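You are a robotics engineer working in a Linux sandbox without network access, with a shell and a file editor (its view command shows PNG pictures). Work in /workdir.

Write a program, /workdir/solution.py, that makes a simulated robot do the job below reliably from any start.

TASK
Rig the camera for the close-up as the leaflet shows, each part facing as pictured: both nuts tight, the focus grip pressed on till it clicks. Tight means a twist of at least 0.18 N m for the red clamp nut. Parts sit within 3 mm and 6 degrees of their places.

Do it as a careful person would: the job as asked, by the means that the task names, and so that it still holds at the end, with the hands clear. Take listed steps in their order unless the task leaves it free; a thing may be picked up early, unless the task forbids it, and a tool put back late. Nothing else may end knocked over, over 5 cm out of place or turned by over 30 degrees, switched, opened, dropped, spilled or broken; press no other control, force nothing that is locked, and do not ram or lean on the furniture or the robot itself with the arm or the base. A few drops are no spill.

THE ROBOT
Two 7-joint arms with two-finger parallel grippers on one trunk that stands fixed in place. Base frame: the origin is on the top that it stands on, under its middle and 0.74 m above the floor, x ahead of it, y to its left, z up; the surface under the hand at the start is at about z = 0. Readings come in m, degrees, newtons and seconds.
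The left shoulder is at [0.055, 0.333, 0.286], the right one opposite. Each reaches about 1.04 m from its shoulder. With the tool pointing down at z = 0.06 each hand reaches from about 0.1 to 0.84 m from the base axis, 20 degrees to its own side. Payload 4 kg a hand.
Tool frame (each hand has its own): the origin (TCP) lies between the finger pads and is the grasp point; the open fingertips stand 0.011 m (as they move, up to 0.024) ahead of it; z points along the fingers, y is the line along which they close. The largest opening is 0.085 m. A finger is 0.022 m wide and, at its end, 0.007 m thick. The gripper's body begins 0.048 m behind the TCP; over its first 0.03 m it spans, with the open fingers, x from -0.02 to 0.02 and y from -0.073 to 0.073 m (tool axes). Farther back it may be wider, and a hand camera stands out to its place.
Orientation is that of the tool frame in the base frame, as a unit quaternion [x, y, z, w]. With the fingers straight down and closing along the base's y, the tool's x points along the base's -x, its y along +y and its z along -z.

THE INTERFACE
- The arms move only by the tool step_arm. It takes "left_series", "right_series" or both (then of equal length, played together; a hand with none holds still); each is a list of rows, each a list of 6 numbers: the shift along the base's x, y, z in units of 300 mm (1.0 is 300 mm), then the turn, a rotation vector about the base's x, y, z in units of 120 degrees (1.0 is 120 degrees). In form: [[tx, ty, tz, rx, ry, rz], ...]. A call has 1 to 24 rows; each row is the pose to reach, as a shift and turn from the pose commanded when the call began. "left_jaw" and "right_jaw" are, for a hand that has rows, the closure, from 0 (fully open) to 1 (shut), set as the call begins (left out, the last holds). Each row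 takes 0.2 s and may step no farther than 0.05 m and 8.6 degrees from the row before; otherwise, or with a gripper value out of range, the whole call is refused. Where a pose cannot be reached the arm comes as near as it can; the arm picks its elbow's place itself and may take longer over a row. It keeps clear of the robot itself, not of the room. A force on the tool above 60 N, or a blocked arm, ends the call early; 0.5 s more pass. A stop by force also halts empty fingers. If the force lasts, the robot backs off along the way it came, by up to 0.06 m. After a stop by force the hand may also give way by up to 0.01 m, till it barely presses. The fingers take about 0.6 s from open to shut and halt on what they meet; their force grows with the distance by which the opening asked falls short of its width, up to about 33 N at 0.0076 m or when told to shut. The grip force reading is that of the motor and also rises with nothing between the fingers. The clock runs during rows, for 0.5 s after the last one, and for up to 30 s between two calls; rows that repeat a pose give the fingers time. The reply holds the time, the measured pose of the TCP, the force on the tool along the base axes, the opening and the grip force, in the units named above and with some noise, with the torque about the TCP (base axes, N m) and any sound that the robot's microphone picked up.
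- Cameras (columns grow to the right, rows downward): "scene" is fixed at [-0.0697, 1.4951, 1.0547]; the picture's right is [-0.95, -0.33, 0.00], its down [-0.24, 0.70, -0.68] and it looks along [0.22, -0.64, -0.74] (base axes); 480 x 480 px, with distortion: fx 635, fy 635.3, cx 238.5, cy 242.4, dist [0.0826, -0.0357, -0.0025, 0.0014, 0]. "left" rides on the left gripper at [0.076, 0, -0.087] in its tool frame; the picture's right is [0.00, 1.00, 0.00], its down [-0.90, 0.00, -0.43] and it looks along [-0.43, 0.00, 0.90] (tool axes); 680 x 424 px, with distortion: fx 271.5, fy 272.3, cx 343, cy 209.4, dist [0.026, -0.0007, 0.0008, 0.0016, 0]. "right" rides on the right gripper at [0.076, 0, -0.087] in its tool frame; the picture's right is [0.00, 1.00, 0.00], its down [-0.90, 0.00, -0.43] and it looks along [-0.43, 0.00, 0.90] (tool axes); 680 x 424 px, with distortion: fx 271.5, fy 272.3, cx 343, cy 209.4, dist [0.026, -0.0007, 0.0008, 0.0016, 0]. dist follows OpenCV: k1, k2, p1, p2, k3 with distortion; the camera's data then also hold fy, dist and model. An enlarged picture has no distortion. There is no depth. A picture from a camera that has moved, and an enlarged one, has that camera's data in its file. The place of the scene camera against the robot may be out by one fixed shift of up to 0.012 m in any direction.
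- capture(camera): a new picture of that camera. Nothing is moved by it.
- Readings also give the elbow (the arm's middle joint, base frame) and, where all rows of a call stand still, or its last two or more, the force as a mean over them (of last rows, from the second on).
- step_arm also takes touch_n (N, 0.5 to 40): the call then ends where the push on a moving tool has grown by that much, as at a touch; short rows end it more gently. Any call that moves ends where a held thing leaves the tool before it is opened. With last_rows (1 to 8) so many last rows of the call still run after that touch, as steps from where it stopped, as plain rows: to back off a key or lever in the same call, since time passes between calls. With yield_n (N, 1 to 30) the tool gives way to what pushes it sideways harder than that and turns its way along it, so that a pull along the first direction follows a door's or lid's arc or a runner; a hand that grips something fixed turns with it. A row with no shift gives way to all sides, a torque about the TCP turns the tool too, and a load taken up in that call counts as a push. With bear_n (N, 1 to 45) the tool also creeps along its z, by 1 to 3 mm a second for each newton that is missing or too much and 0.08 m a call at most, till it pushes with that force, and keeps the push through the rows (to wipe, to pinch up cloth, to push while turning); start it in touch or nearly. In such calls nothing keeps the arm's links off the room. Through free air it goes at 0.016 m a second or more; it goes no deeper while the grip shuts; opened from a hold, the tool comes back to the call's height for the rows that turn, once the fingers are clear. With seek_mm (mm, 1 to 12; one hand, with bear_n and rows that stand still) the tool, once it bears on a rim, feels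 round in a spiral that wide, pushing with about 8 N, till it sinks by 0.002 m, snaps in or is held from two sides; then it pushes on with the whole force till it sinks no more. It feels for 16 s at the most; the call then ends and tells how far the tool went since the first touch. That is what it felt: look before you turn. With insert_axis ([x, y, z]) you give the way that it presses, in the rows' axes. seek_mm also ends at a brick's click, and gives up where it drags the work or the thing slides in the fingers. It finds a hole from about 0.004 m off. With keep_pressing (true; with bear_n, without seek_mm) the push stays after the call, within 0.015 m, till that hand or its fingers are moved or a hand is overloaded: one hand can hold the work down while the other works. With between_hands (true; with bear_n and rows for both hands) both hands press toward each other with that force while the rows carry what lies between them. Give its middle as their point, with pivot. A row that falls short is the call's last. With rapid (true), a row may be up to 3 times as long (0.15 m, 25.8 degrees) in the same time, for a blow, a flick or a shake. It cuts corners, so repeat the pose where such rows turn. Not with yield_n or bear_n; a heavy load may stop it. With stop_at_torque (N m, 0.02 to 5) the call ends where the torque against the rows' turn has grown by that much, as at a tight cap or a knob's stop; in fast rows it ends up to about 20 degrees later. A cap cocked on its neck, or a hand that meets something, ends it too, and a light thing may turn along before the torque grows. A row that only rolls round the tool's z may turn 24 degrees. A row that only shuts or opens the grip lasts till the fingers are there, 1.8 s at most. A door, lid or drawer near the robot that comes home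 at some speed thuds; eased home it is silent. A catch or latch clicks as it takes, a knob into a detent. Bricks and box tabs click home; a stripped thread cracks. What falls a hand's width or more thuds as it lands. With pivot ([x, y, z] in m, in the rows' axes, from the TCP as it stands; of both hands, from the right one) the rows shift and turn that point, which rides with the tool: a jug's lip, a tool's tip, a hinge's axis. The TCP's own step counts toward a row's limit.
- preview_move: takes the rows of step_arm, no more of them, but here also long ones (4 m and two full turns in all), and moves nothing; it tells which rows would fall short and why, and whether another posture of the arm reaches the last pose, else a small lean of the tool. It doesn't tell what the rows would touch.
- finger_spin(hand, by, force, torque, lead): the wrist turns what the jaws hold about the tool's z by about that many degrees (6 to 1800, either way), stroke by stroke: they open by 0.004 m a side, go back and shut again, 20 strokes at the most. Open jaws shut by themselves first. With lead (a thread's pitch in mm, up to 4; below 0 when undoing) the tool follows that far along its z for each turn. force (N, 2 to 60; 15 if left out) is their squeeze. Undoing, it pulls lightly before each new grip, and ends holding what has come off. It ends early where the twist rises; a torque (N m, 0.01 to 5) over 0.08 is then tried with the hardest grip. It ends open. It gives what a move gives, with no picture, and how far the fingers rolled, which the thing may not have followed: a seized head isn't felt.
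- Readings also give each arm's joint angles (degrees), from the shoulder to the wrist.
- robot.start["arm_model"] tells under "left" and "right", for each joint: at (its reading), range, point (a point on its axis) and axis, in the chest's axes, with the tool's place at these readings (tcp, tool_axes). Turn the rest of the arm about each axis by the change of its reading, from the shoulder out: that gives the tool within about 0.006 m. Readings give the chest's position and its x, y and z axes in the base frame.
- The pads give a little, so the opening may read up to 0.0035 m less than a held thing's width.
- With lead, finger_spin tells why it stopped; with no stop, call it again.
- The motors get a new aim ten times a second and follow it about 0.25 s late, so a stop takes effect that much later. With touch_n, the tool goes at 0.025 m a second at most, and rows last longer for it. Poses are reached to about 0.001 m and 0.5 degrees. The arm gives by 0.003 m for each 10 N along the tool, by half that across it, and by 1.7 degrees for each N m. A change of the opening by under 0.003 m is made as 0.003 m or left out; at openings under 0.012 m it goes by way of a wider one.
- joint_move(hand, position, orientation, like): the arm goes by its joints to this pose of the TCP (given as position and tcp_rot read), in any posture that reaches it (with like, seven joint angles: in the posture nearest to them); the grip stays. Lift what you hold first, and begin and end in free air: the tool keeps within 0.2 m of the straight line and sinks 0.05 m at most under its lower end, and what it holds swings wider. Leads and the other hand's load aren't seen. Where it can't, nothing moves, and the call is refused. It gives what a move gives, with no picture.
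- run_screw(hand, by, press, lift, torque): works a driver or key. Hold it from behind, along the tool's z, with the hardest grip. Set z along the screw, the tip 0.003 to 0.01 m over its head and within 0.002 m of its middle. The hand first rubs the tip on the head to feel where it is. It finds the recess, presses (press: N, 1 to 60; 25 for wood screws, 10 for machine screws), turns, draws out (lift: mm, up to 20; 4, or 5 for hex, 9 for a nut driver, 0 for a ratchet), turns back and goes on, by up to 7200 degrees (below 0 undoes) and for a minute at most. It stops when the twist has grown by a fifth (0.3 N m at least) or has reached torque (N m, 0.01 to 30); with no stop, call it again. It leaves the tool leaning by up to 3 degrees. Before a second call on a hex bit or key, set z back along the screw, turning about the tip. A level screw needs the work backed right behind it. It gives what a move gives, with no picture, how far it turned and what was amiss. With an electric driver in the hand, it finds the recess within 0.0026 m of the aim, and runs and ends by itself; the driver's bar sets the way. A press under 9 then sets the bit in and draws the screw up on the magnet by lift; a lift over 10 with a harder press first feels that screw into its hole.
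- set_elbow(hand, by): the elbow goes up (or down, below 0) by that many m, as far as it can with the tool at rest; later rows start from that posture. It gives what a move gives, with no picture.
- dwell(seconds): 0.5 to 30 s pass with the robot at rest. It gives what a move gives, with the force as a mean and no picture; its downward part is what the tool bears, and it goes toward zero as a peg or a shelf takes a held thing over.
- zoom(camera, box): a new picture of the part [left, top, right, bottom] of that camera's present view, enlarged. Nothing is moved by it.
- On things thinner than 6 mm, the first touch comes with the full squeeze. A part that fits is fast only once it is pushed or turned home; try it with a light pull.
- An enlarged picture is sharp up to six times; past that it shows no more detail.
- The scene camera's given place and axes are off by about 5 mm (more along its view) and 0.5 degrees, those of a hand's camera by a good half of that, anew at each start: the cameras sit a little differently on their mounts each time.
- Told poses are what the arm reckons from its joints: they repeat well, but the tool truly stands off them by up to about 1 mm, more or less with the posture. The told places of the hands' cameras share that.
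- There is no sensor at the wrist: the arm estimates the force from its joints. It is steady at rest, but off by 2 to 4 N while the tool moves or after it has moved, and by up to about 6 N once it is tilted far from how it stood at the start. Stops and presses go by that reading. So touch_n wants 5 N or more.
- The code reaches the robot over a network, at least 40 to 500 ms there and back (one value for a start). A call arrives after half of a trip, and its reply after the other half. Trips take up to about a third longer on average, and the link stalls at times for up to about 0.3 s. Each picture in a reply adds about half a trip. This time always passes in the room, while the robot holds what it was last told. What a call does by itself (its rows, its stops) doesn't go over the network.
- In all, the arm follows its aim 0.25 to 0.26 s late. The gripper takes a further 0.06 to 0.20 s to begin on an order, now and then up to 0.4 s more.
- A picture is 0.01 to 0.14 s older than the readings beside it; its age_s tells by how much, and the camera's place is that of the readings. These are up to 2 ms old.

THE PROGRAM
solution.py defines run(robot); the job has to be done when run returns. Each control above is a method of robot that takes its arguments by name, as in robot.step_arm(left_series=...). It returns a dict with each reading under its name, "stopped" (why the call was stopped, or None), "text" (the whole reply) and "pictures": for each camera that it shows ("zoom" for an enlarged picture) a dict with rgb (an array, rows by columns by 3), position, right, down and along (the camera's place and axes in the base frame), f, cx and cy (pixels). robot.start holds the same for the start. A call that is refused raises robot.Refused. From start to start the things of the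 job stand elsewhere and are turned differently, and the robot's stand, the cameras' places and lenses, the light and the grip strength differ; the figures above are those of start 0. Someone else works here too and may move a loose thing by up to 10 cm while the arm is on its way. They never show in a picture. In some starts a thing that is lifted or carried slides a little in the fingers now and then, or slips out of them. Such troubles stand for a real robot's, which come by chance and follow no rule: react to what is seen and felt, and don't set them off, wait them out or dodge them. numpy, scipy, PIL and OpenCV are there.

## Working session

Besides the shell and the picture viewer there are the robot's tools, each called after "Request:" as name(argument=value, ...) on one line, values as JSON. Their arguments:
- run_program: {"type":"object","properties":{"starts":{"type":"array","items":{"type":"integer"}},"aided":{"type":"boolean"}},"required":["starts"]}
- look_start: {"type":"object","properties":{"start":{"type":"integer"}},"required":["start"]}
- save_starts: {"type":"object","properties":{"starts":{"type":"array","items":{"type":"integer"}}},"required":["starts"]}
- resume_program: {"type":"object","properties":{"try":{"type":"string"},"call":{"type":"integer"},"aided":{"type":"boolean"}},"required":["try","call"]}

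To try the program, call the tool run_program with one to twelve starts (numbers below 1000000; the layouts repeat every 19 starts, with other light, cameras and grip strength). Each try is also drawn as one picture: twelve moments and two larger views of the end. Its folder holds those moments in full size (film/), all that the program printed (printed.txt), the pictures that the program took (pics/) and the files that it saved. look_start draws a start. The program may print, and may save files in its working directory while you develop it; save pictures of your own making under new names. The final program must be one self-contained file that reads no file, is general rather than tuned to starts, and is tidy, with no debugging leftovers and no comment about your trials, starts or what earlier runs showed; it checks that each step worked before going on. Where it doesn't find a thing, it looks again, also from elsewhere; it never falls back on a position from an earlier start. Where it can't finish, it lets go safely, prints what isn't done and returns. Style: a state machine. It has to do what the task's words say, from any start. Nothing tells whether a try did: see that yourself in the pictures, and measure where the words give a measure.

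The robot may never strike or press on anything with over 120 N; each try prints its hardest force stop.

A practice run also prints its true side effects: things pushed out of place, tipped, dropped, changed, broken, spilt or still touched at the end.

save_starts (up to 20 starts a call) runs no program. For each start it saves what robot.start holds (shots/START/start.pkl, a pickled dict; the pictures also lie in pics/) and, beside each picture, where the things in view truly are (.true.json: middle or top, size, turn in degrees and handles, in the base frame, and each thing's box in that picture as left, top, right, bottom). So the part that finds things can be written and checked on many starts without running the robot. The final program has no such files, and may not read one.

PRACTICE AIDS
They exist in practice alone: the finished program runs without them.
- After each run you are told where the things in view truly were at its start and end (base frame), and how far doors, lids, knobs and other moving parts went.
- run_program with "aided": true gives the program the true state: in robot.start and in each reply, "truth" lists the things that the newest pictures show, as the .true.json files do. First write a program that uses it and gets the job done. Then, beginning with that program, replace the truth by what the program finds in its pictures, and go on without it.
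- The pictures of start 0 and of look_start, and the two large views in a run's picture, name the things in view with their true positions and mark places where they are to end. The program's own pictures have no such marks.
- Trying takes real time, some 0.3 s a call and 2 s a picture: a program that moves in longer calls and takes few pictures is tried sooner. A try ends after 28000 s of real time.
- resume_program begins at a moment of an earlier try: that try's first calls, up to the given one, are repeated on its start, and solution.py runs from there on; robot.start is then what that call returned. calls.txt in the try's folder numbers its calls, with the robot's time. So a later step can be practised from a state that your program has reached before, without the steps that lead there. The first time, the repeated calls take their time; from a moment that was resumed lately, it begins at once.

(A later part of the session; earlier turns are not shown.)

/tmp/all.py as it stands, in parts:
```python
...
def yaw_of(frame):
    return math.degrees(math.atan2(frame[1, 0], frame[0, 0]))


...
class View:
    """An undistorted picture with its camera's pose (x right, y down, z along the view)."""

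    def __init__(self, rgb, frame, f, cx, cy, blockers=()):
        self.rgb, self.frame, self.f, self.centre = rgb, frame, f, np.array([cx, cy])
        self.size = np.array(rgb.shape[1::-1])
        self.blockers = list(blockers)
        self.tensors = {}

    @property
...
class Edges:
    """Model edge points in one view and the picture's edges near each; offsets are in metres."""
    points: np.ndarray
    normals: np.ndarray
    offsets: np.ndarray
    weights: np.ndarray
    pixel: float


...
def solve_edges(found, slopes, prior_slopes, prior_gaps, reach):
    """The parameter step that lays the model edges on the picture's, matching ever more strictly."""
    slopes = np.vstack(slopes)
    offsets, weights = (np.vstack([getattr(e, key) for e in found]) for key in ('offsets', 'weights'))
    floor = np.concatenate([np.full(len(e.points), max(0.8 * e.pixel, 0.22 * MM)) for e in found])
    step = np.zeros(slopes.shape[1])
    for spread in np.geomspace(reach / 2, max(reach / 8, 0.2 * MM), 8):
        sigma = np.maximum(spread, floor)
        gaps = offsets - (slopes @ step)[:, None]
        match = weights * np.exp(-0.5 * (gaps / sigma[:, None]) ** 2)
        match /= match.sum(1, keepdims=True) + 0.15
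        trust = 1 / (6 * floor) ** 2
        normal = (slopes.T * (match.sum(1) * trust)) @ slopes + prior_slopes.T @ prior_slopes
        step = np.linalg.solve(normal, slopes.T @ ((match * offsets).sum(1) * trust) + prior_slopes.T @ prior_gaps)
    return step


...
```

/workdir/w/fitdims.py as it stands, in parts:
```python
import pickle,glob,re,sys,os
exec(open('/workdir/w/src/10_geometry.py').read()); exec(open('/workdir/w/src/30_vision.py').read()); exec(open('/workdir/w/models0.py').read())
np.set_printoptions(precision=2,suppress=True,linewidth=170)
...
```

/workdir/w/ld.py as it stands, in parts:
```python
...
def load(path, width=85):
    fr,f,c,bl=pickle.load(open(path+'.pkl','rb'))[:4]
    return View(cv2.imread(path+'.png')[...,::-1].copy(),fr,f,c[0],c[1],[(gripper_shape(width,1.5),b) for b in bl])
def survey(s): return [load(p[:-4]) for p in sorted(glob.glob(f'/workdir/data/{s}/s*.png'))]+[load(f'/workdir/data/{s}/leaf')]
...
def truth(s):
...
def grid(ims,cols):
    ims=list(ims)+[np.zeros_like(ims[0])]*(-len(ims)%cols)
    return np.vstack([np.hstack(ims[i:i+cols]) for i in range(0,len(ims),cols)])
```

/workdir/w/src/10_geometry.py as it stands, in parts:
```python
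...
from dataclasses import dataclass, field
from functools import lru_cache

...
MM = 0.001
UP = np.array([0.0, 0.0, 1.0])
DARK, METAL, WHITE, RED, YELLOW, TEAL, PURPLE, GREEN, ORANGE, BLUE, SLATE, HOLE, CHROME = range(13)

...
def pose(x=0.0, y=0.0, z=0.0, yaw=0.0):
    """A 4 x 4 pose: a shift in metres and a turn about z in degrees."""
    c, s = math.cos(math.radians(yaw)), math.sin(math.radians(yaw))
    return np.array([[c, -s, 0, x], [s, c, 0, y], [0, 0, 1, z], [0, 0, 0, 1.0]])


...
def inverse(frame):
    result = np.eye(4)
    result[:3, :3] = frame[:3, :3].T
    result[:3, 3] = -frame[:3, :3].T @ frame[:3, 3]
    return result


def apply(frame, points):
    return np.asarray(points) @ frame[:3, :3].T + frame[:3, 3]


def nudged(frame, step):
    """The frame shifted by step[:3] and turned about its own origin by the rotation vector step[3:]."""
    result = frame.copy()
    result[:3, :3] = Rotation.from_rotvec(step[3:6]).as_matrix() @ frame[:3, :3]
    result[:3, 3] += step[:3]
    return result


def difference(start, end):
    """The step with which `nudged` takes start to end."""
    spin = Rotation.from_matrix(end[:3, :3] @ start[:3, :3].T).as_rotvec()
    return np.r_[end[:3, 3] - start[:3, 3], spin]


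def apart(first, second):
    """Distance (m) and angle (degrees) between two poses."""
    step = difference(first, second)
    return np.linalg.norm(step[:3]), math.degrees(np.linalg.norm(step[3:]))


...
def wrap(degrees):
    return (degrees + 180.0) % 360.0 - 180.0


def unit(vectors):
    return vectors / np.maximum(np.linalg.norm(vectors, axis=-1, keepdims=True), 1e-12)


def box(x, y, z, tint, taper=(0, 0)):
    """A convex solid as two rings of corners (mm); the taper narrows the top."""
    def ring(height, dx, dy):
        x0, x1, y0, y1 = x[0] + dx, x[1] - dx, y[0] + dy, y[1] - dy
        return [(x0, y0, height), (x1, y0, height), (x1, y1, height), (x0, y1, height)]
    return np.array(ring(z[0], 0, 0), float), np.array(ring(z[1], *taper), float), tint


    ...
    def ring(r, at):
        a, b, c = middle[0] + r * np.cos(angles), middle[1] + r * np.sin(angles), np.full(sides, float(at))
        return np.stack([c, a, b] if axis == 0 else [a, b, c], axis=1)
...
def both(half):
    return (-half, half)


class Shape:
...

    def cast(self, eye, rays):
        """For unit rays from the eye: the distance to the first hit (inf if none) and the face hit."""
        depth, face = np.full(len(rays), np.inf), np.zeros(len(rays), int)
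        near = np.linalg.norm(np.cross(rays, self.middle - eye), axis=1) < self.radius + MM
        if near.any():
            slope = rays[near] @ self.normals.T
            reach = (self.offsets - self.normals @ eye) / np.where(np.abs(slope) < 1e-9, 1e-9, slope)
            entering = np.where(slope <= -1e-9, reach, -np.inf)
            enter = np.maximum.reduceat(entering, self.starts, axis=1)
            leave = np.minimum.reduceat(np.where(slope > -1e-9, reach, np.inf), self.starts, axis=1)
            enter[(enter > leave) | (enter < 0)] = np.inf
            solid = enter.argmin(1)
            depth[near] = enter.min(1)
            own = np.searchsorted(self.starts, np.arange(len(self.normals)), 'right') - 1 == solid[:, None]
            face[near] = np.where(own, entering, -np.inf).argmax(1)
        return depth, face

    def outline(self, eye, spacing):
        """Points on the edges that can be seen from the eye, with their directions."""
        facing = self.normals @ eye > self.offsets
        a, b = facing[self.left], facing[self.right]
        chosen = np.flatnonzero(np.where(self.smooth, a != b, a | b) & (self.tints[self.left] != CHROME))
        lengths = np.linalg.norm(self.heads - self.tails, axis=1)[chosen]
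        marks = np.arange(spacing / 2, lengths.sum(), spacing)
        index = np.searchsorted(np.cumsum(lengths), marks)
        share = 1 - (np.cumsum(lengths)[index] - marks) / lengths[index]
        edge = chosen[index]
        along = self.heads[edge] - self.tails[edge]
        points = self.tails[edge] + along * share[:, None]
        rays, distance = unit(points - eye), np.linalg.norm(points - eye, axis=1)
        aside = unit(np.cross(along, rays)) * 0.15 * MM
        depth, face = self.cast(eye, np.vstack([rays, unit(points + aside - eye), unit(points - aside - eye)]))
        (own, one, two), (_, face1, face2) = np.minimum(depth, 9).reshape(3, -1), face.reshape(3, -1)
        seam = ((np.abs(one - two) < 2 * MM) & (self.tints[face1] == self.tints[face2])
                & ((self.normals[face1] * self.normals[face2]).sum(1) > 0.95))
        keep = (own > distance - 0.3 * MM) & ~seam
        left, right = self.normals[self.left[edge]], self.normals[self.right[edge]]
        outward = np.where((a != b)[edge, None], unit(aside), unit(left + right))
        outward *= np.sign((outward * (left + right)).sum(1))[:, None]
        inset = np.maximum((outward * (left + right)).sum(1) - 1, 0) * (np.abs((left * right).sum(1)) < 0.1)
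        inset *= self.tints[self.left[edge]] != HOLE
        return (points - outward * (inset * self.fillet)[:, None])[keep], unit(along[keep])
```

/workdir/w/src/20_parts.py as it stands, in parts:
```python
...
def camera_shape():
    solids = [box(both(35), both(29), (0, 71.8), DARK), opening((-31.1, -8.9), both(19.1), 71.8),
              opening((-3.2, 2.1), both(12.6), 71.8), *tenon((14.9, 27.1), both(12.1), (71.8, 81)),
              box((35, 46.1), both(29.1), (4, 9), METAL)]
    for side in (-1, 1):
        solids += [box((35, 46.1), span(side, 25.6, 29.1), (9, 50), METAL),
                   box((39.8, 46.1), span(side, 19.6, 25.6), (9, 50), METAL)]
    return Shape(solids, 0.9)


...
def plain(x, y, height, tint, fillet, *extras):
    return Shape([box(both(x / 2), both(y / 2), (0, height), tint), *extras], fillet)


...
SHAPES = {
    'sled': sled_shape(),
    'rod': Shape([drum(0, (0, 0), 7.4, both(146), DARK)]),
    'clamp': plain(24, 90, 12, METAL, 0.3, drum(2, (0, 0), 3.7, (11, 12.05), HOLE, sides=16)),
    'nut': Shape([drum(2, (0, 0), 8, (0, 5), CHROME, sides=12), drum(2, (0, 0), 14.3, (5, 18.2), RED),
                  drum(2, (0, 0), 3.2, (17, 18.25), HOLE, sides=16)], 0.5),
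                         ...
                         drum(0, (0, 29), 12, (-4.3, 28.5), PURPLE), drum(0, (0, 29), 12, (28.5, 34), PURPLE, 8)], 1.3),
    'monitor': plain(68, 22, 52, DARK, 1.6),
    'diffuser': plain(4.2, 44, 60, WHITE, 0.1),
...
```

View /workdir/w/a.png

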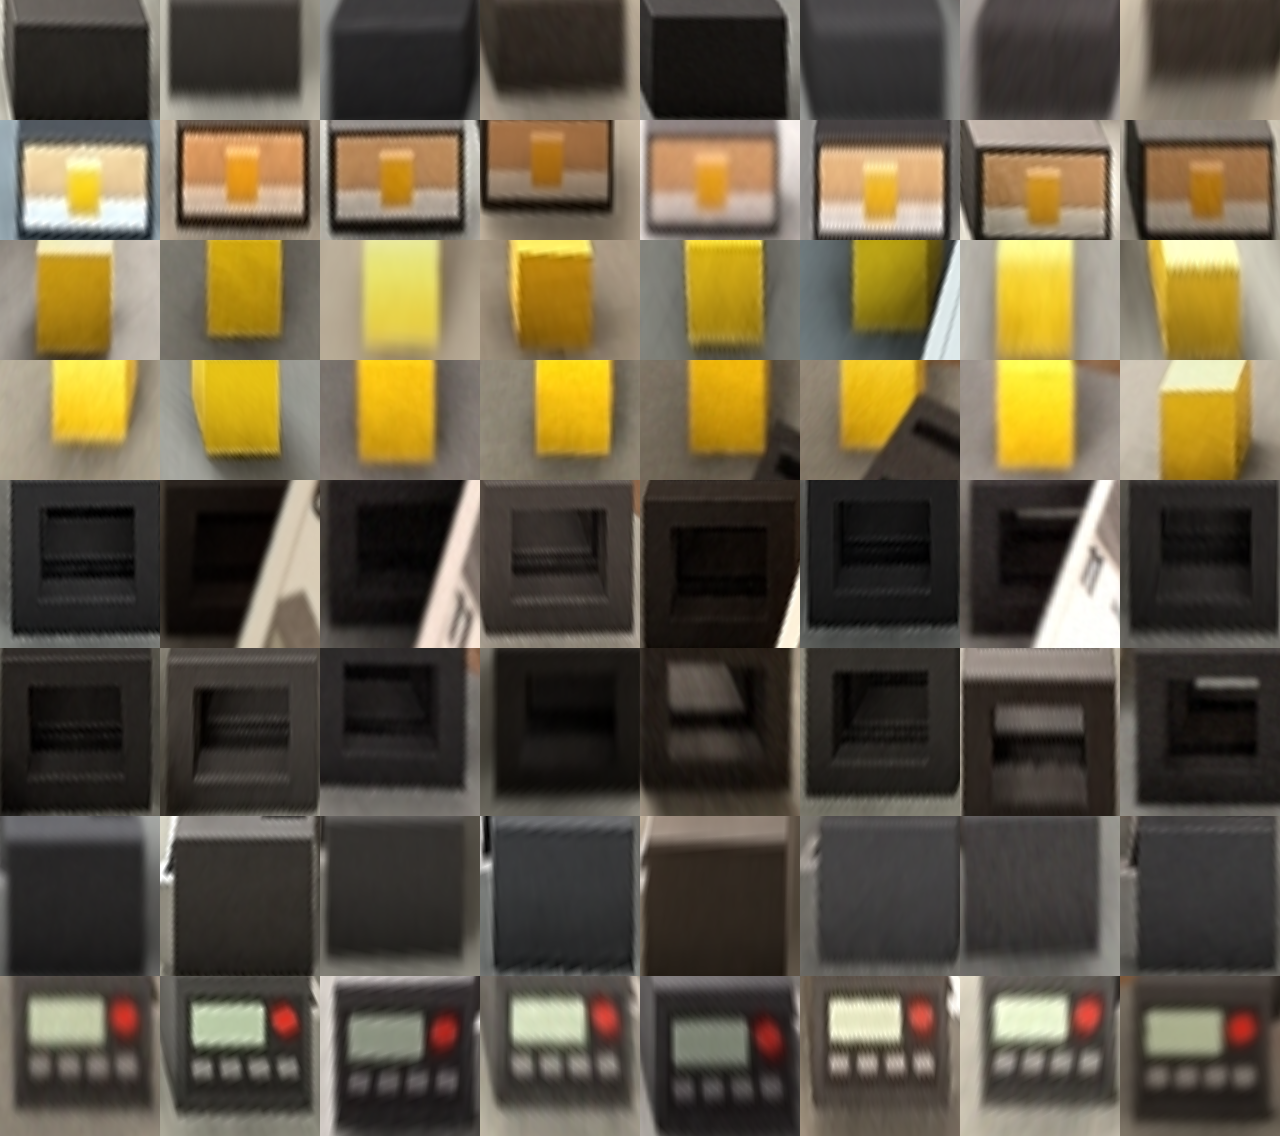

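```bash
cd /workdir
python3 - <<'E'
import re
p='/workdir/w/src/10_geometry.py'; s=open(p).read()
s=s.replace("DARK, METAL, WHITE, RED, YELLOW, TEAL, PURPLE, GREEN, ORANGE, BLUE, SLATE, HOLE, CHROME = range(13)","DARK, METAL, WHITE, RED, YELLOW, TEAL, PURPLE, GREEN, ORANGE, BLUE, SLATE, HOLE, CHROME, SCREEN = range(14)")
s=s.replace("(self.tints[self.left] != CHROME))","(self.tints[self.left] < CHROME))")
s=s.replace("from functools import lru_cache","from functools import cached_property, lru_cache")
open(p,'w').write(s)
p='/workdir/w/src/20_parts.py'; s=open(p).read()
s=s.replace("'monitor': plain(68, 22, 52, DARK, 1.6),","'monitor': plain(68, 22, 52, DARK, 1.6, box(both(30), (-11.05, -10), (5, 47), SCREEN)),")
s=s.replace("box((35, 46.1), both(29.1), (4, 9), METAL)]","box((35, 46.1), both(29.1), (4, 9), METAL), box((-28, 8), (-29.05, -28), (45, 65), SCREEN)]")
open(p,'w').write(s)
E
cat > w/src/30_vision.py <<'E'


# ---------------------------------------------------------------- pictures and fitting

HUES = {RED: (2, 14, 0.4), YELLOW: (55, 22, 0.2), TEAL: (182, 16, 0.25), PURPLE: (286, 18, 0.25),
        GREEN: (128, 28, 0.25), ORANGE: (25, 14, 0.4), BLUE: (220, 14, 0.35), SLATE: (214, 16, 0.13)}
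ON_TABLE = np.array([0.03, 0.03, 0.0002, 0.001, 0.001, 0.5])
TABLE_POINTS = np.stack(np.meshgrid(np.arange(0, 0.52, 0.012), np.arange(-0.6, 1.1, 0.012), [0]), -1).reshape(-1, 3)


def ramp(values, zero, one):
    return np.clip((values - zero) / (one - zero), 0, 1)


def likeness(colours, tint):
    """How well colours (rows by columns by 3, relative to the table's grey) suit a tint, from 0 to 1."""
    hue, saturation, value = np.moveaxis(cv2.cvtColor(colours.astype(np.float32), cv2.COLOR_RGB2HSV), -1, 0)
    saturation = saturation * value / (value + 0.1)
    if tint in HUES:
        middle, spread, least = HUES[tint]
        return ramp(np.abs(wrap(hue - middle)), spread * 1.4, spread * 0.7) * ramp(saturation, least * 0.6, least * 1.2)
    if tint == SCREEN:
        return ramp(value, 0.5, 0.8)
    zero, one = {DARK: (0.95, 0.6), HOLE: (0.9, 0.5), METAL: (0.7, 1.3), WHITE: (0.9, 1.3), CHROME: (0, 1.2)}[tint]
    return ramp(value, zero, one) * ramp(saturation, 0.32, 0.18)


def sample(image, pixels):
    return cv2.remap(image, pixels.astype(np.float32), None, cv2.INTER_LINEAR, borderMode=cv2.BORDER_CONSTANT)


def structure(image, blur):
    """The colour structure tensor (xx, xy, yy) of an image, relative to its local brightness."""
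    image = cv2.GaussianBlur(image.astype(np.float32), (0, 0), blur)
    level = cv2.blur(cv2.blur(image.mean(2), (15, 15)), (15, 15))[..., None] + 25
    gx, gy = (cv2.Sobel(image, cv2.CV_32F, dx, 1 - dx) * ((blur + 0.6) / 8) / level for dx in (1, 0))
    third = np.full((1, 3), 1 / 3, np.float32)
    return np.dstack([cv2.transform(product, third) for product in (gx * gx, gx * gy, gy * gy)])


def edge_strength(tensor, nx, ny):
    """How strong an edge with this normal is, less what points the other way."""
    xx, xy, yy = np.moveaxis(tensor, -1, 0)
    across = xx * (nx * nx) + xy * (2 * nx * ny) + yy * (ny * ny)
    return np.sqrt(np.maximum(across, 0)) - 1.5 * np.sqrt(np.maximum(xx + yy - across, 0))


class View:
    """An undistorted picture with its camera's pose (x right, y down, z along the view)."""

    def __init__(self, rgb, frame, f, cx, cy, blockers=()):
        self.rgb, self.frame, self.f, self.centre = rgb, frame, f, np.array([cx, cy])
        self.size = np.array(rgb.shape[1::-1])
        self.blockers = list(blockers)
        self.tensors = {}

    @property
    def eye(self):
        return self.frame[:3, 3]

    @cached_property
    def grey(self):
        """The table's colour in this picture."""
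        points = TABLE_POINTS[self.sees(TABLE_POINTS)]
        colours = sample(self.rgb, self.project(points)[None])[0] if len(points) else np.zeros((0, 3))
        colours = colours[(np.ptp(colours, axis=1) < 0.3 * colours.max(1)) & (colours.min(1) > 70)]
        return np.median(colours, 0).astype(np.float32) if len(colours) > 8 else np.full(3, 150, np.float32)

    @cached_property
    def open_area(self):
        """A coarse mask (one cell for 4 x 4 pixels) of what no blocker hides."""
        pixels = np.stack(np.meshgrid(*(np.arange(1.5, n, 4) for n in self.size)), -1)
        rays, free = self.rays(pixels.reshape(-1, 2)), np.ones(pixels.shape[:2], bool)
        for shape, frame in self.blockers:
            free &= np.isinf(shape.cast(apply(inverse(frame), self.eye), rays @ frame[:3, :3])[0]).reshape(free.shape)
        return cv2.erode(np.float32(free), np.ones((3, 3)), borderValue=0)

    def project(self, points):
        local = (points - self.eye) @ self.frame[:3, :3]
        return local[..., :2] / np.maximum(local[..., 2:], 1e-6) * self.f + self.centre

    def rays(self, pixels):
        local = (np.asarray(pixels, float) - self.centre) / self.f
        return unit(np.concatenate([local, np.ones_like(local[..., :1])], -1) @ self.frame[:3, :3].T)

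    def inside(self, pixels, margin=2):
        return ((pixels > margin) & (pixels < self.size - 1 - margin)).all(-1)

    def sees(self, points, others=()):
        """Which points are in the picture and not behind a blocker or one of the (shape, pose) pairs."""
        seen = self.inside(self.project(points))
        seen[seen] = ~hidden(self.eye, points[seen], self.blockers + list(others))
        return seen

    def tensor(self, blur):
        if blur not in self.tensors:
            self.tensors[blur] = structure(self.rgb, blur)
        return self.tensors[blur]


def hidden(eye, points, solids):
    """Which points lie behind one of the (shape, pose) pairs as seen from the eye."""
    result = np.zeros(len(points), bool)
    if not len(points):
        return result
    rays, distance = unit(points - eye), np.linalg.norm(points - eye, axis=1)
    for shape, frame in solids:
        toward = apply(frame, shape.middle) - eye
        if toward @ toward - (rays @ toward).max() ** 2 < shape.radius ** 2:
            result |= shape.cast(apply(inverse(frame), eye), rays @ frame[:3, :3])[0] < distance - 0.6 * MM
    return result


@dataclass
class Edges:
    """Model edge points in one view and the picture's edges near each; offsets are in metres."""
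    view: View
    points: np.ndarray
    normals: np.ndarray
    offsets: np.ndarray
    weights: np.ndarray
    pixel: float

    @property
    def matched(self):
        tolerance = max(1.2 * self.pixel, 0.45 * MM)
        return np.minimum((self.weights * (np.abs(self.offsets) < tolerance)).max(1) * 2, 1)


def find_edges(view, shape, frame, reach, others=()):
    if not view.inside(view.project(apply(frame, np.vstack([shape.corners, shape.middle]))), -60).any():
        return None
    pixel = np.linalg.norm(apply(frame, shape.middle) - view.eye) / view.f
    points, along = shape.outline(apply(inverse(frame), view.eye), max(2.5 * pixel, shape.radius / 70))
    points, along = apply(frame, points), along @ frame[:3, :3].T
    seen = view.sees(points, others)
    points, along = points[seen], along[seen]
    if not len(points):
        return None
    normals = unit(np.cross(along, points - view.eye))
    pixels = view.project(points)
    tangent = unit(view.project(points + along * MM) - pixels)
    across = tangent[:, ::-1] * [1, -1]
    per_metre = ((view.project(points + normals * MM) - pixels) * across).sum(1) / MM
    blur = 1.6 if reach > 14 * pixel else 0.8
    half = int(min(max(reach / pixel, 4), 90) / blur) + 1
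    steps = np.arange(-half, half + 1) * blur
    line = pixels[:, None] + across[:, None] * steps[None, :, None]
    strength = np.mean([edge_strength(sample(view.tensor(blur), line + tangent[:, None] * k * blur),
                                      across[:, :1], across[:, 1:]) for k in (-2, 0, 2)], axis=0)
    before, at, after = strength[:, :-2], strength[:, 1:-1], strength[:, 2:]
    peak = (at > before) & (at >= after) & (at > 0.006)
    fine = (before - after) / (2 * np.minimum(before - 2 * at + after, -1e-9))
    weights = np.where(peak, at ** 2 / (at ** 2 + 0.03 ** 2) + np.minimum(at, 0.3), 0)
    offsets = (steps[1:-1] + np.where(peak, fine, 0) * blur) / per_metre[:, None]
    best = np.argsort(-weights, axis=1)[:, :6]
    return Edges(view, points, normals, *(np.take_along_axis(v, best, 1) for v in (offsets, weights)), pixel)


def solve_edges(found, slopes, prior_slopes, prior_gaps, reach):
    """The parameter step that lays the model edges on the picture's, matching ever more strictly."""
    slopes = np.vstack(slopes)
    offsets, weights = (np.vstack([getattr(e, key) for e in found]) for key in ('offsets', 'weights'))
    floor = np.concatenate([np.full(len(e.points), max(0.8 * e.pixel, 0.22 * MM)) for e in found])
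    step = np.zeros(slopes.shape[1])
    for spread in np.geomspace(reach / 2, max(reach / 8, 0.2 * MM), 8):
        sigma = np.maximum(spread, floor)
        gaps = offsets - (slopes @ step)[:, None]
        match = weights * np.exp(-0.5 * (gaps / sigma[:, None]) ** 2)
        match /= match.sum(1, keepdims=True) + 0.15
        trust = 1 / (6 * floor) ** 2
        normal = (slopes.T * (match.sum(1) * trust)) @ slopes + prior_slopes.T @ prior_slopes
        step = np.linalg.solve(normal, slopes.T @ ((match * offsets).sum(1) * trust) + prior_slopes.T @ prior_gaps)
    return step


def shrinking(reach):
    """Ever smaller search distances, ending near a millimetre."""
    return np.geomspace(reach, min(reach, 1.2 * MM), 2 + int(math.log2(max(reach / (2 * MM), 1))))


def slopes_about(edges, origin):
    return np.c_[edges.normals, np.cross(edges.points - origin, edges.normals)]


def fit(shape, start, views, reach, slack=ON_TABLE, others=(), axes=np.eye(3)):
    """The pose near `start` that suits the pictures' edges; slack is its freedom along and about the axes."""
    frame, prior = start, np.kron(np.eye(2), axes.T) / np.asarray(slack)[:, None]
    for distance in shrinking(reach):
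        found = [e for e in (find_edges(view, shape, frame, distance, others) for view in views) if e]
        if found:
            slopes = [slopes_about(e, frame[:3, 3]) for e in found]
            frame = nudged(frame, solve_edges(found, slopes, prior, prior @ difference(frame, start), distance))
    return frame


def calibrate(shape, frame, views, correction, reach, others=()):
    """Fits a thing on the table and the camera's seat on the hand together, and corrects the views."""
    start = frame
    prior = np.diag(1 / np.r_[ON_TABLE, [2.5 * MM] * 3, [math.radians(0.35)] * 3])
    for distance in [reach, *shrinking(reach), 1.2 * MM]:
        found = [e for e in (find_edges(view, shape, frame, distance, others) for view in views) if e]
        if not found:
            break
        slopes = [np.c_[slopes_about(e, frame[:3, 3]),
                        -slopes_about(e, e.view.eye) @ np.kron(np.eye(2), e.view.frame[:3, :3])] for e in found]
        gaps = np.r_[difference(frame, start), difference(correction, np.eye(4))]
        step = solve_edges(found, slopes, prior, prior @ gaps, distance)
        frame, change = nudged(frame, step[:6]), nudged(np.eye(4), step[6:])
        correction = correction @ change
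        for view in views:
            view.frame = view.frame @ change
    return frame, correction


@dataclass
class Verdict:
    """How well pictures bear out a pose: the shares of edges and colours found, and how much was in view."""
    edges: float = 0.0
    colours: float = 0.0
    extent: float = 0.0

    @property
    def score(self):
        return self.edges * (0.3 + 0.7 * self.colours) * self.extent / (self.extent + 0.1)


def judge(shape, frame, views, others=()):
    edges, colours, weights, extent = [], {}, [], 0.0
    skin = apply(frame, shape.probe)
    for view in views:
        found = find_edges(view, shape, frame, MM, others)
        if found is None:
            continue
        rays = unit(skin - view.eye)
        depth, face = shape.cast(apply(inverse(frame), view.eye), rays @ frame[:3, :3])
        front = np.abs(depth - np.linalg.norm(skin - view.eye, axis=1)) < MM
        seen = front & view.sees(skin, others)
        if not seen.any():
            continue
        share = seen.sum() / front.sum()
        extent += share
        edges.append(found.matched.mean())
        weights.append(share ** 2 / max(found.pixel, MM))
        observed, tints = sample(view.rgb, view.project(skin[seen])[None]) / view.grey, shape.tints[face[seen]]
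        for tint in set(tints):
            colours.setdefault(tint, []).append(likeness(observed[:, tints == tint], tint)[0])
    if not edges:
        return Verdict()
    colours = [np.concatenate(values) for values in colours.values()]
    return Verdict(np.average(edges, weights=weights),
                   np.average([c.mean() for c in colours], weights=[len(c) ** 0.5 for c in colours]), extent)


class Sweep:
    """Pictures laid over each other on level planes, where a thing's upper edges coincide at their height."""
    CELL, LAYER, BINS = 2.5 * MM, 4 * MM, 8

    def __init__(self, views, low, high, border=0.09):
        self.views, self.pad = views, int(border / self.CELL) + 2
        self.origin = np.asarray(low[:2]) - self.pad * self.CELL
        count = ((np.asarray(high[:2]) - low[:2]) / self.CELL).astype(int) + 2 * self.pad
        self.grid = np.stack(np.meshgrid(*(np.arange(n) for n in count)), -1) * self.CELL + self.origin
        self.maps = {}

    def flattened(self, layer):
        """Each view's colours on the plane, with a weight for how well it sees each cell."""
        x, y = self.origin
        for view in self.views:
            plane = np.array([[self.CELL, 0, x], [0, self.CELL, y], [0, 0, layer * self.LAYER]])
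            plane[:, 2] -= view.eye
            lens = np.array([[view.f, 0, view.centre[0]], [0, view.f, view.centre[1]], [0, 0, 1]])
            onto = lens @ view.frame[:3, :3].T @ plane
            flags, size = cv2.INTER_LINEAR | cv2.WARP_INVERSE_MAP, self.grid.shape[1::-1]
            coarse = np.array([[0.25, 0, -0.375], [0, 0.25, -0.375], [0, 0, 1]])
            weight = cv2.warpPerspective(view.open_area, coarse @ onto, size, flags=flags)
            offset = np.float32(self.grid - view.eye[:2])
            weight *= (offset @ view.frame[:2, 2] + plane[2, 2] * view.frame[2, 2] > 0)
            weight /= (1 + (offset ** 2).sum(-1) / plane[2, 2] ** 2) ** 1.5
            if weight.any():
                yield cv2.warpPerspective(view.rgb, onto, size, flags=flags, borderMode=cv2.BORDER_REPLICATE), weight, view

    def prepare(self, layer, tints):
        tints = [tint for tint in tints if (layer, tint) not in self.maps]
        channels = [] if (layer, -1) in self.maps else list(range(-self.BINS, 0))
        if not tints + channels:
            return
        sums = {key: np.zeros(self.grid.shape[:2], np.float32) for key in tints + channels}
        total = np.full(self.grid.shape[:2], 0.1, np.float32)
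        for image, weight, view in self.flattened(layer):
            total += weight
            for tint in tints:
                sums[tint] += likeness(image / view.grey, tint) * weight
            tensor = structure(image, 0.6) if channels else None
            for channel in channels:
                angle = channel * math.pi / self.BINS
                strength = np.maximum(edge_strength(tensor, math.cos(angle), math.sin(angle)), 0)
                sums[channel] += strength / (strength + 0.04) * weight
        for key, values in sums.items():
            self.maps[layer, key] = cv2.dilate(values / total, np.ones((3, 3))) if key < 0 else values / total

    def tally(self, points, channels):
        """For each place of the origin, the mean of the maps under the points."""
        rows, columns = np.array(self.grid.shape[:2]) - 2 * self.pad
        total = np.zeros((rows, columns), np.float32)
        cells = np.clip(np.round(points[:, :2] / self.CELL).astype(int) + self.pad, 0, 2 * self.pad)
        for (i, j), z, channel in zip(cells, points[:, 2], channels):
            total += self.maps[round(z / self.LAYER), channel][j:j + rows, i:i + columns]
        return total / len(points)

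    def search(self, shape, resting, period, count):
        """The likeliest poses of a shape in a resting pose whose look repeats every `period` degrees."""
        above = apply(inverse(resting), UP * 20)
        rim, along = shape.outline(above, shape.radius / 12)
        rim, along = apply(resting, rim), along @ resting[:3, :3].T
        rim, along = rim[np.abs(along[:, 2]) < 0.7], along[np.abs(along[:, 2]) < 0.7]
        rays = unit(shape.probe - above)
        depth, face = shape.cast(above, rays)
        top = np.flatnonzero(np.abs(depth - np.linalg.norm(shape.probe - above, axis=1)) < MM)
        top = top[::len(top) // 40 + 1]
        patches, tints = apply(resting, shape.probe[top]), shape.tints[face[top]]
        for layer in {round(z / self.LAYER) for z in np.r_[rim[:, 2], patches[:, 2]]}:
            self.prepare(layer, set(tints[np.round(patches[:, 2] / self.LAYER) == layer]))
        yaws = np.arange(0, period, min(15, math.degrees(2.2 * self.CELL / shape.radius)))
        best, best_yaw = 0, 0
        for yaw in yaws:
            spin = pose(yaw=yaw)
            bins = np.round((np.arctan2(along[:, 1], along[:, 0]) + math.radians(yaw + 90)) / math.pi * self.BINS)
            scores = (self.tally(apply(spin, rim), bins.astype(int) % self.BINS - self.BINS)
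                      * (0.15 + self.tally(apply(spin, patches), tints)))
            best, best_yaw = np.maximum(best, scores), np.where(scores > best, yaw, best_yaw)
        peaks = np.argwhere(best == cv2.dilate(best, np.ones((9, 9))))
        peaks = peaks[np.argsort(-best[tuple(peaks.T)])[:count]]
        return [(float(best[j, i]), pose(*self.grid[j + self.pad, i + self.pad], 0, best_yaw[j, i]) @ resting)
                for j, i in peaks]
E
python3 - <<'E'
p='/workdir/w/src/10_geometry.py'; s=open(p).read()
s=s.replace('''    def cast(self, eye, rays):''','''    @cached_property
    def probe(self):
        """Points spread over the faces, away from the edges, for checking colours."""
        random, points = np.random.default_rng(0), []
        for low, high in self.rings:
            after, later = np.roll(low, -1, 0), np.roll(high, -1, 0)
            hubs = [np.tile(ring.mean(0), (len(low), 1)) for ring in (low, high)]
            for a, b, c in ((low, after, high), (after, later, high), (hubs[0], low, after), (hubs[1], high, later)):
                areas = np.linalg.norm(np.cross(b - a, c - a), axis=1) * 90 / self.radius ** 2
                index = np.repeat(np.arange(len(a)), (areas + random.random(len(a))).astype(int))
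                mix = random.dirichlet((1.5, 1.5, 1.5), len(index))
                points.append(a[index] * mix[:, :1] + b[index] * mix[:, 1:2] + c[index] * mix[:, 2:])
        return np.vstack(points)

    def cast(self, eye, rays):''')
open(p,'w').write(s)
E
cat > w/t_sweep.py <<'E'
exec(open('/workdir/w/ld.py').read())
for s in map(int,sys.argv[1:]):
    V=survey(s);T=truth(s);t0=time.time()
    sw=Sweep(V,(0.2,-0.1),(0.5,0.8),0.17)
    c=sw.search(SHAPES['sled'],np.eye(4),360,3)
    tr=dict(T).get('sled'); t1=time.time()
    print(s,'sled',[(round(a,2),np.round(apart(f,tr),3)) for a,f in c])
    fr,corr=calibrate(SHAPES['sled'],c[0][1],V,np.eye(4),.008)
    print('   cal',difference(tr,fr)*[1e3,1e3,1e3,57,57,57],difference(np.eye(4),corr)*[1e3,1e3,1e3,57,57,57],judge(SHAPES['sled'],fr,V),round(t1-t0,1),round(time.time()-t1,1))
    pickle.dump((fr,corr),open(f'data/cal{s}.pkl','wb'))
E
python3 w/t_sweep.py 7 15 0
```

```text
7 sled []/tmp/all.py:612: RuntimeWarning: invalid value encountered in divide
  return total / len(points)
Traceback (most recent call last):
  File "/workdir/w/t_sweep.py", line 8, in <module>
    fr,corr=calibrate(SHAPES['sled'],c[0][1],V,np.eye(4),.008)
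                                     ~^^^
IndexError: list index out of range
```

```bash
cd /workdir; sed -i 's/UP \* 20)/UP * 6)/' w/src/30_vision.py; python3 w/t_sweep.py 7 15 0
```

```text
7 sled [(0.52, array([0.004, 0.313])), (0.26, array([  0.033, 178.27 ])), (0.24, array([0.048, 0.313]))]
   cal [ 1.494 -0.025  0.    -0.001  0.003  0.037] [ 0.194 -1.334  3.807 -0.138  0.317  0.352] Verdict(edges=np.float64(0.7533425926703451), colours=np.float64(0.6106887626963649), extent=np.float64(6.202449178327689)) 3.2 1.6
15 sled [(0.54, array([0.003, 0.061])), (0.27, array([  0.061, 176.478])), (0.25, array([ 0.153, 86.288]))]
   cal [-1.226  0.211  0.019  0.007  0.    -0.361] [-1.561  1.227  0.49  -0.05  -0.17   0.131] Verdict(edges=np.float64(0.6737948370424374), colours=np.float64(0.6594261879207901), extent=np.float64(5.852787373651523)) 3.2 1.5
0 sled [(0.59, array([0.005, 0.313])), (0.28, array([  0.03 , 178.061])), (0.27, array([  0.06 , 168.888]))]
   cal [-0.423  0.531 -0.005  0.004  0.001 -0.11 ] [-0.828 -0.651 -0.862  0.046  0.324  0.421] Verdict(edges=np.float64(0.668789735737284), colours=np.float64(0.7064197789107586), extent=np.float64(5.34954616523603)) 3.0 1.3
```

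```bash
cd /workdir; python3 w/t_sweep.py 1 2 3 4 5 6 8 9 > /tmp/o1 & cd /workdir; python3 w/t_sweep.py 10 11 12 13 14 16 17 18 > /tmp/o2; wait; cat /tmp/o1 /tmp/o2 | cut -c1-125 | sed 's/array//g; s/Verdict.*//' | paste - - | cut -c1-230
cat > w/t_sweep2.py <<'E'
exec(open('/workdir/w/ld.py').read())
PER={'clamp':180,'nut':1,'grip':1,'battery':180,'hood':180,'bar':180,'rod':180,'green':180,'orange':180,'diffuser':180,'cartridge':180,'card rack':180,'rod rack':180}
for s in map(int,sys.argv[1:]):
    V=survey(s);T=truth(s);t0=time.time()
    sled,corr=pickle.load(open(f'data/cal{s}.pkl','rb'))
    for v in V: v.frame=v.frame@corr
    y=sled[1,3]
    sw=Sweep(V,(-0.03,y-.48),(0.7,y+.45),0.15)
    out=[]
    for n,sh in SHAPES.items():
        if n=='sled': continue
        rest=pose(z={'lens':.0247,'rod':.0136,'green':.004,'orange':.004,'diffuser':.004,'cartridge':.004}.get(n,0))
        t1=time.time()
        C=sw.search(sh,rest,PER.get(n,360),5); t2=time.time()
        res=[]
        for a,f in C:
            sl=ON_TABLE.copy()
            if n=='lens': sl[2]=.003
            f=fit(sh,f,V,.005,sl); j=judge(sh,f,V)
            d=[(np.linalg.norm(f[:3,3]-g[:3,3]),abs(wrap((yaw_of(f)-yaw_of(g))*360/PER.get(n,360)))*PER.get(n,360)/360) for m,g in T if m==n]
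            d=min(d) if d else (9,0)
            res.append(f"{a:.2f}/{j.edges:.2f}/{j.colours:.2f}={j.score:.2f}"+(f"*[{d[0]*1e3:.1f},{d[1]:.0f}]" if d[0]<.012 else f"({f[0,3]:.2f},{f[1,3]-y:.2f})"))
            out.append((n,a,f,j.edges,j.colours,j.extent,d))
        print(s,n.ljust(10),' '.join(res),f'{t2-t1:.1f} {time.time()-t2:.1f}')
    pickle.dump(out,open(f'data/cand{s}.pkl','wb'))
E
python3 w/t_sweep2.py 7
```

```text
1 sled [(0.52, ([0.003, 0.313])), (0.24, ([  0.035, 178.061])), (0.24, ([0.065, 9.486]))]	   cal [ 0.319 -0.66   0.008 -0.001  0.001  0.047] [ 0.267 -0.11   0.539  0.017 -0.364  0.184] 
2 sled [(0.58, ([0.004, 0.313])), (0.25, ([  0.033, 179.896])), (0.24, ([ 0.163, 99.173]))]	   cal [ 1.121  0.178 -0.001  0.005  0.003 -0.148] [ 0.678  2.07   1.047 -0.132 -0.028 -0.055] 
3 sled [(0.57, ([0.003, 0.313])), (0.26, ([  0.065, 168.888])), (0.25, ([0.131, 7.025]))]	   cal [ 1.41  -0.338 -0.024  0.     0.002  0.005] [-0.407 -2.035 -4.634  0.057 -0.066  0.062] 
4 sled [(0.56, ([0.   , 0.313])), (0.25, ([  0.033, 178.061])), (0.25, ([0.068, 9.486]))]	   cal [ 0.622 -0.01  -0.004  0.002  0.002  0.023] [ 0.473  1.369 -5.307 -0.047  0.073  0.002] 
5 sled [(0.57, ([0.002, 0.313])), (0.24, ([  0.03 , 178.061])), (0.24, ([ 0.162, 97.547]))]	   cal [-0.001 -0.479  0.007  0.005  0.001 -0.004] [-0.412  0.749 -0.235  0.138  0.084  0.038] 
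6 sled [(0.51, ([0.002, 0.687])), (0.25, ([  0.029, 179.061])), (0.24, ([ 0.139, 94.712]))]	   cal [ 0.113 -0.32   0.011  0.005  0.002  0.296] [ 1.018  1.189 -3.906 -0.14   0.275  0.036] 
8 sled [(0.55, ([0.004, 0.313])), (0.25, ([0.071, 9.486])), (0.25, ([0.043, 0.313]))]	   cal [ 1.41  -0.001 -0.011 -0.003  0.002  0.076] [-0.063  0.917  2.007 -0.331 -0.123 -0.046] 
9 sled [(0.55, ([0.002, 0.478])), (0.24, ([  0.138, 101.382])), (0.23, ([  0.094, 166.888]))]	   cal [ 0.063  0.532 -0.008  0.006 -0.001  0.391] [-0.851  2.831 -0.506 -0.255  0.064  0.079] 
10 sled [(0.57, ([0.   , 0.313])), (0.26, ([  0.065, 178.061])), (0.26, ([0.065, 9.486]))]	   cal [ 1.389  0.15  -0.011  0.     0.001  0.038] [-1.16  -1.138  3.181 -0.113  0.184 -0.244] 
11 sled [(0.52, ([0.003, 1.183])), (0.24, ([0.05 , 1.183])), (0.23, ([ 0.081, 72.201]))]	   cal [ 0.35   0.41   0.015  0.    -0.     0.264] [ 0.305 -0.695 -1.201  0.191  0.311 -0.081] 
12 sled [(0.46, ([0.005, 0.313])), (0.24, ([  0.065, 176.226])), (0.23, ([0.095, 1.522]))]	   cal [ 1.355 -1.006  0.025 -0.003  0.001  0.003] [ 0.33  -1.976  4.709  0.334  0.131 -0.022] 
13 sled [(0.57, ([0.003, 0.313])), (0.26, ([  0.038, 179.896])), (0.25, ([ 0.163, 95.712]))]	   cal [ 1.253  0.533 -0.002 -0.     0.001  0.036] [-0.001  1.78  -2.393 -0.001  0.171 -0.138] 
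14 sled [(0.56, ([0.004, 0.313])), (0.25, ([  0.033, 179.896])), (0.24, ([0.1  , 1.522]))]	   cal [ 1.938 -0.287 -0.009  0.001  0.001  0.117] [ 1.879 -0.183  0.19  -0.146  0.119 -0.4  ] 
16 sled [(0.52, ([0.004, 0.313])), (0.25, ([0.058, 9.486])), (0.25, ([  0.035, 179.896]))]	   cal [ 0.368 -1.141 -0.004  0.005  0.002 -0.054] [ 1.338  1.908  0.76  -0.163 -0.04   0.335] 
17 sled [(0.51, ([0.006, 0.313])), (0.24, ([ 0.105, 79.201])), (0.24, ([ 0.136, 89.583]))]	   cal [ 0.198  0.587 -0.009  0.004  0.002  0.066] [ 1.179 -2.189 -0.246  0.224  0.109  0.253] 
18 sled [(0.6, ([0.003, 0.313])), (0.25, ([ 0.101, 92.043])), (0.25, ([0.1  , 1.522]))]	   cal [ 0.562 -0.083  0.032  0.003  0.005 -0.057] [0.346 1.497 3.013 0.034 0.145 0.267] 
7 rod        0.79/0.92/0.92=0.85*[1.9,0] 0.75/0.89/0.92=0.82*[1.9,0] 0.64/0.55/0.69=0.42(0.48,-0.00) 0.55/0.64/0.73=0.51(0.45,-0.10) 0.51/0.61/0.70=0.47(0.45,-0.12) 1.2 0.3
7 clamp      0.81/0.86/0.70=0.67*[1.5,0] 0.78/0.80/0.60=0.57*[1.4,0] 0.53/0.57/0.51=0.37(0.11,-0.08) 0.52/0.63/0.46=0.38(0.10,-0.11) 0.49/0.41/0.73=0.32(0.66,-0.48) 0.2 0.2
7 nut        0.71/0.94/0.72=0.74(0.22,-0.15) 0.47/0.80/0.58=0.55(0.17,0.08) 0.47/0.65/0.72=0.50(0.22,-0.44) 0.13/0.29/0.20=0.12(0.10,0.30) 0.12/0.82/0.09=0.29(0.49,-0.48) 0.2 0.2
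7 grip       0.81/0.90/0.73=0.71(0.27,-0.39) 0.42/0.38/0.49=0.24(0.37,-0.08) 0.40/0.42/0.37=0.23(0.33,-0.14) 0.39/0.29/0.70=0.23(0.33,-0.25) 0.38/0.32/0.64=0.24(0.33,-0.19) 0.1 0.2
7 camera     0.52/0.81/0.73=0.64*[1.1,0] 0.34/0.33/0.59=0.23(0.49,0.00) 0.33/0.31/0.60=0.22(0.48,0.01) 0.33/0.33/0.56=0.22(0.49,-0.09) 0.32/0.32/0.59=0.23(0.49,0.04) 2.7 0.6
7 lens       0.54/0.80/0.55=0.54*[2.3,1] 0.50/0.29/0.56=0.20(0.37,0.11) 0.48/0.24/0.43=0.14(0.37,-0.01) 0.47/0.34/0.56=0.23(0.31,0.34) 0.47/0.45/0.48=0.27(0.03,-0.24) 1.2 0.5
7 cartridge  0.72/0.42/0.64=0.31*[1.3,1] 0.19/0.30/0.14=0.12(0.47,-0.02) 0.18/0.30/0.09=0.11(0.47,0.06) 0.18/0.28/0.14=0.11(0.47,-0.05) 0.13/0.23/0.04=0.08(0.49,-0.17) 0.1 0.2
7 battery    0.75/0.88/0.95=0.83*[1.3,1] 0.20/0.38/0.06=0.13(0.54,-0.11) 0.18/0.44/0.11=0.16(0.43,-0.43) 0.17/0.32/0.11=0.12(0.61,0.29) 0.17/0.36/0.06=0.12(0.50,-0.19) 0.3 0.2
7 hood       0.76/0.92/0.97=0.88*[1.8,0] 0.46/0.37/0.61=0.27(0.46,-0.01) 0.46/0.36/0.60=0.25(0.46,-0.04) 0.44/0.43/0.69=0.33(0.47,0.05) 0.41/0.40/0.63=0.29(0.48,0.07) 0.5 0.3
7 green      0.81/0.72/0.48=0.45*[1.8,0] 0.17/0.51/0.04=0.16(0.49,-0.21) 0.13/0.49/0.02=0.15(0.53,-0.19) 0.11/0.21/0.00=0.06(0.66,-0.43) 0.11/0.19/0.00=0.05(0.67,-0.46) 0.3 0.1
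7 orange     0.66/0.73/0.72=0.58*[1.8,2] 0.65/0.44/0.67=0.32(0.39,-0.47) 0.61/0.40/0.92=0.37(0.38,-0.44) 0.57/0.17/0.03=0.05(0.67,-0.46) 0.50/0.13/0.05=0.04(0.67,-0.41) 0.2 0.1
7 bar        0.47/0.61/0.49=0.38*[1.9,0] 0.43/0.38/0.61=0.27(0.33,-0.20) 0.41/0.35/0.57=0.24(0.53,0.06) 0.38/0.36/0.56=0.25(0.53,0.14) 0.38/0.33/0.63=0.24(0.53,0.09) 0.3 0.3
7 floodlight 0.67/0.76/0.86=0.67*[1.5,0] 0.24/0.18/0.27=0.09(0.25,-0.27) 0.12/0.41/0.04=0.13(0.48,-0.26) 0.10/0.45/0.04=0.15(0.48,-0.22) 0.10/0.41/0.01=0.13(0.54,-0.16) 1.1 0.3
7 microphone 0.55/0.61/0.89=0.55*[2.2,1] 0.48/0.40/0.63=0.29(0.33,-0.34) 0.30/0.40/0.45=0.24(0.38,-0.14) 0.30/0.24/0.38=0.13(0.23,-0.48) 0.29/0.42/0.45=0.25(0.35,-0.13) 0.6 0.2
7 monitor    0.74/0.91/0.37=0.49*[1.1,179] 0.61/0.41/0.57=0.28(0.30,0.35) 0.56/0.50/0.61=0.36(0.31,0.33) 0.53/0.40/0.56=0.27(0.11,0.30) 0.51/0.46/0.78=0.38(0.48,0.05) 0.3 0.2
7 diffuser   0.80/0.63/0.37=0.34(0.49,-0.28) 0.73/0.56/0.21=0.25(0.55,-0.16) 0.72/0.51/0.43=0.30(0.55,-0.10) 0.61/0.34/0.79=0.29(0.57,-0.13) 0.59/0.34/0.83=0.30(0.57,-0.11) 0.1 0.2
7 card rack  0.47/0.68/0.53=0.45(0.49,-0.26) 0.30/0.46/0.42=0.27(0.49,-0.30) 0.29/0.46/0.38=0.26(0.49,-0.23) 0.21/0.48/0.26=0.23(0.49,-0.18) 0.19/0.32/0.17=0.13(0.51,-0.07) 1.0 0.5
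7 rod rack   0.46/0.71/0.75=0.57(0.48,0.00) 0.25/0.37/0.48=0.23(0.48,-0.09) 0.20/0.34/0.37=0.19(0.46,-0.20) 0.20/0.42/0.41=0.24(0.48,-0.06) 0.19/0.24/0.28=0.12(0.46,-0.24) 0.5 0.3
```

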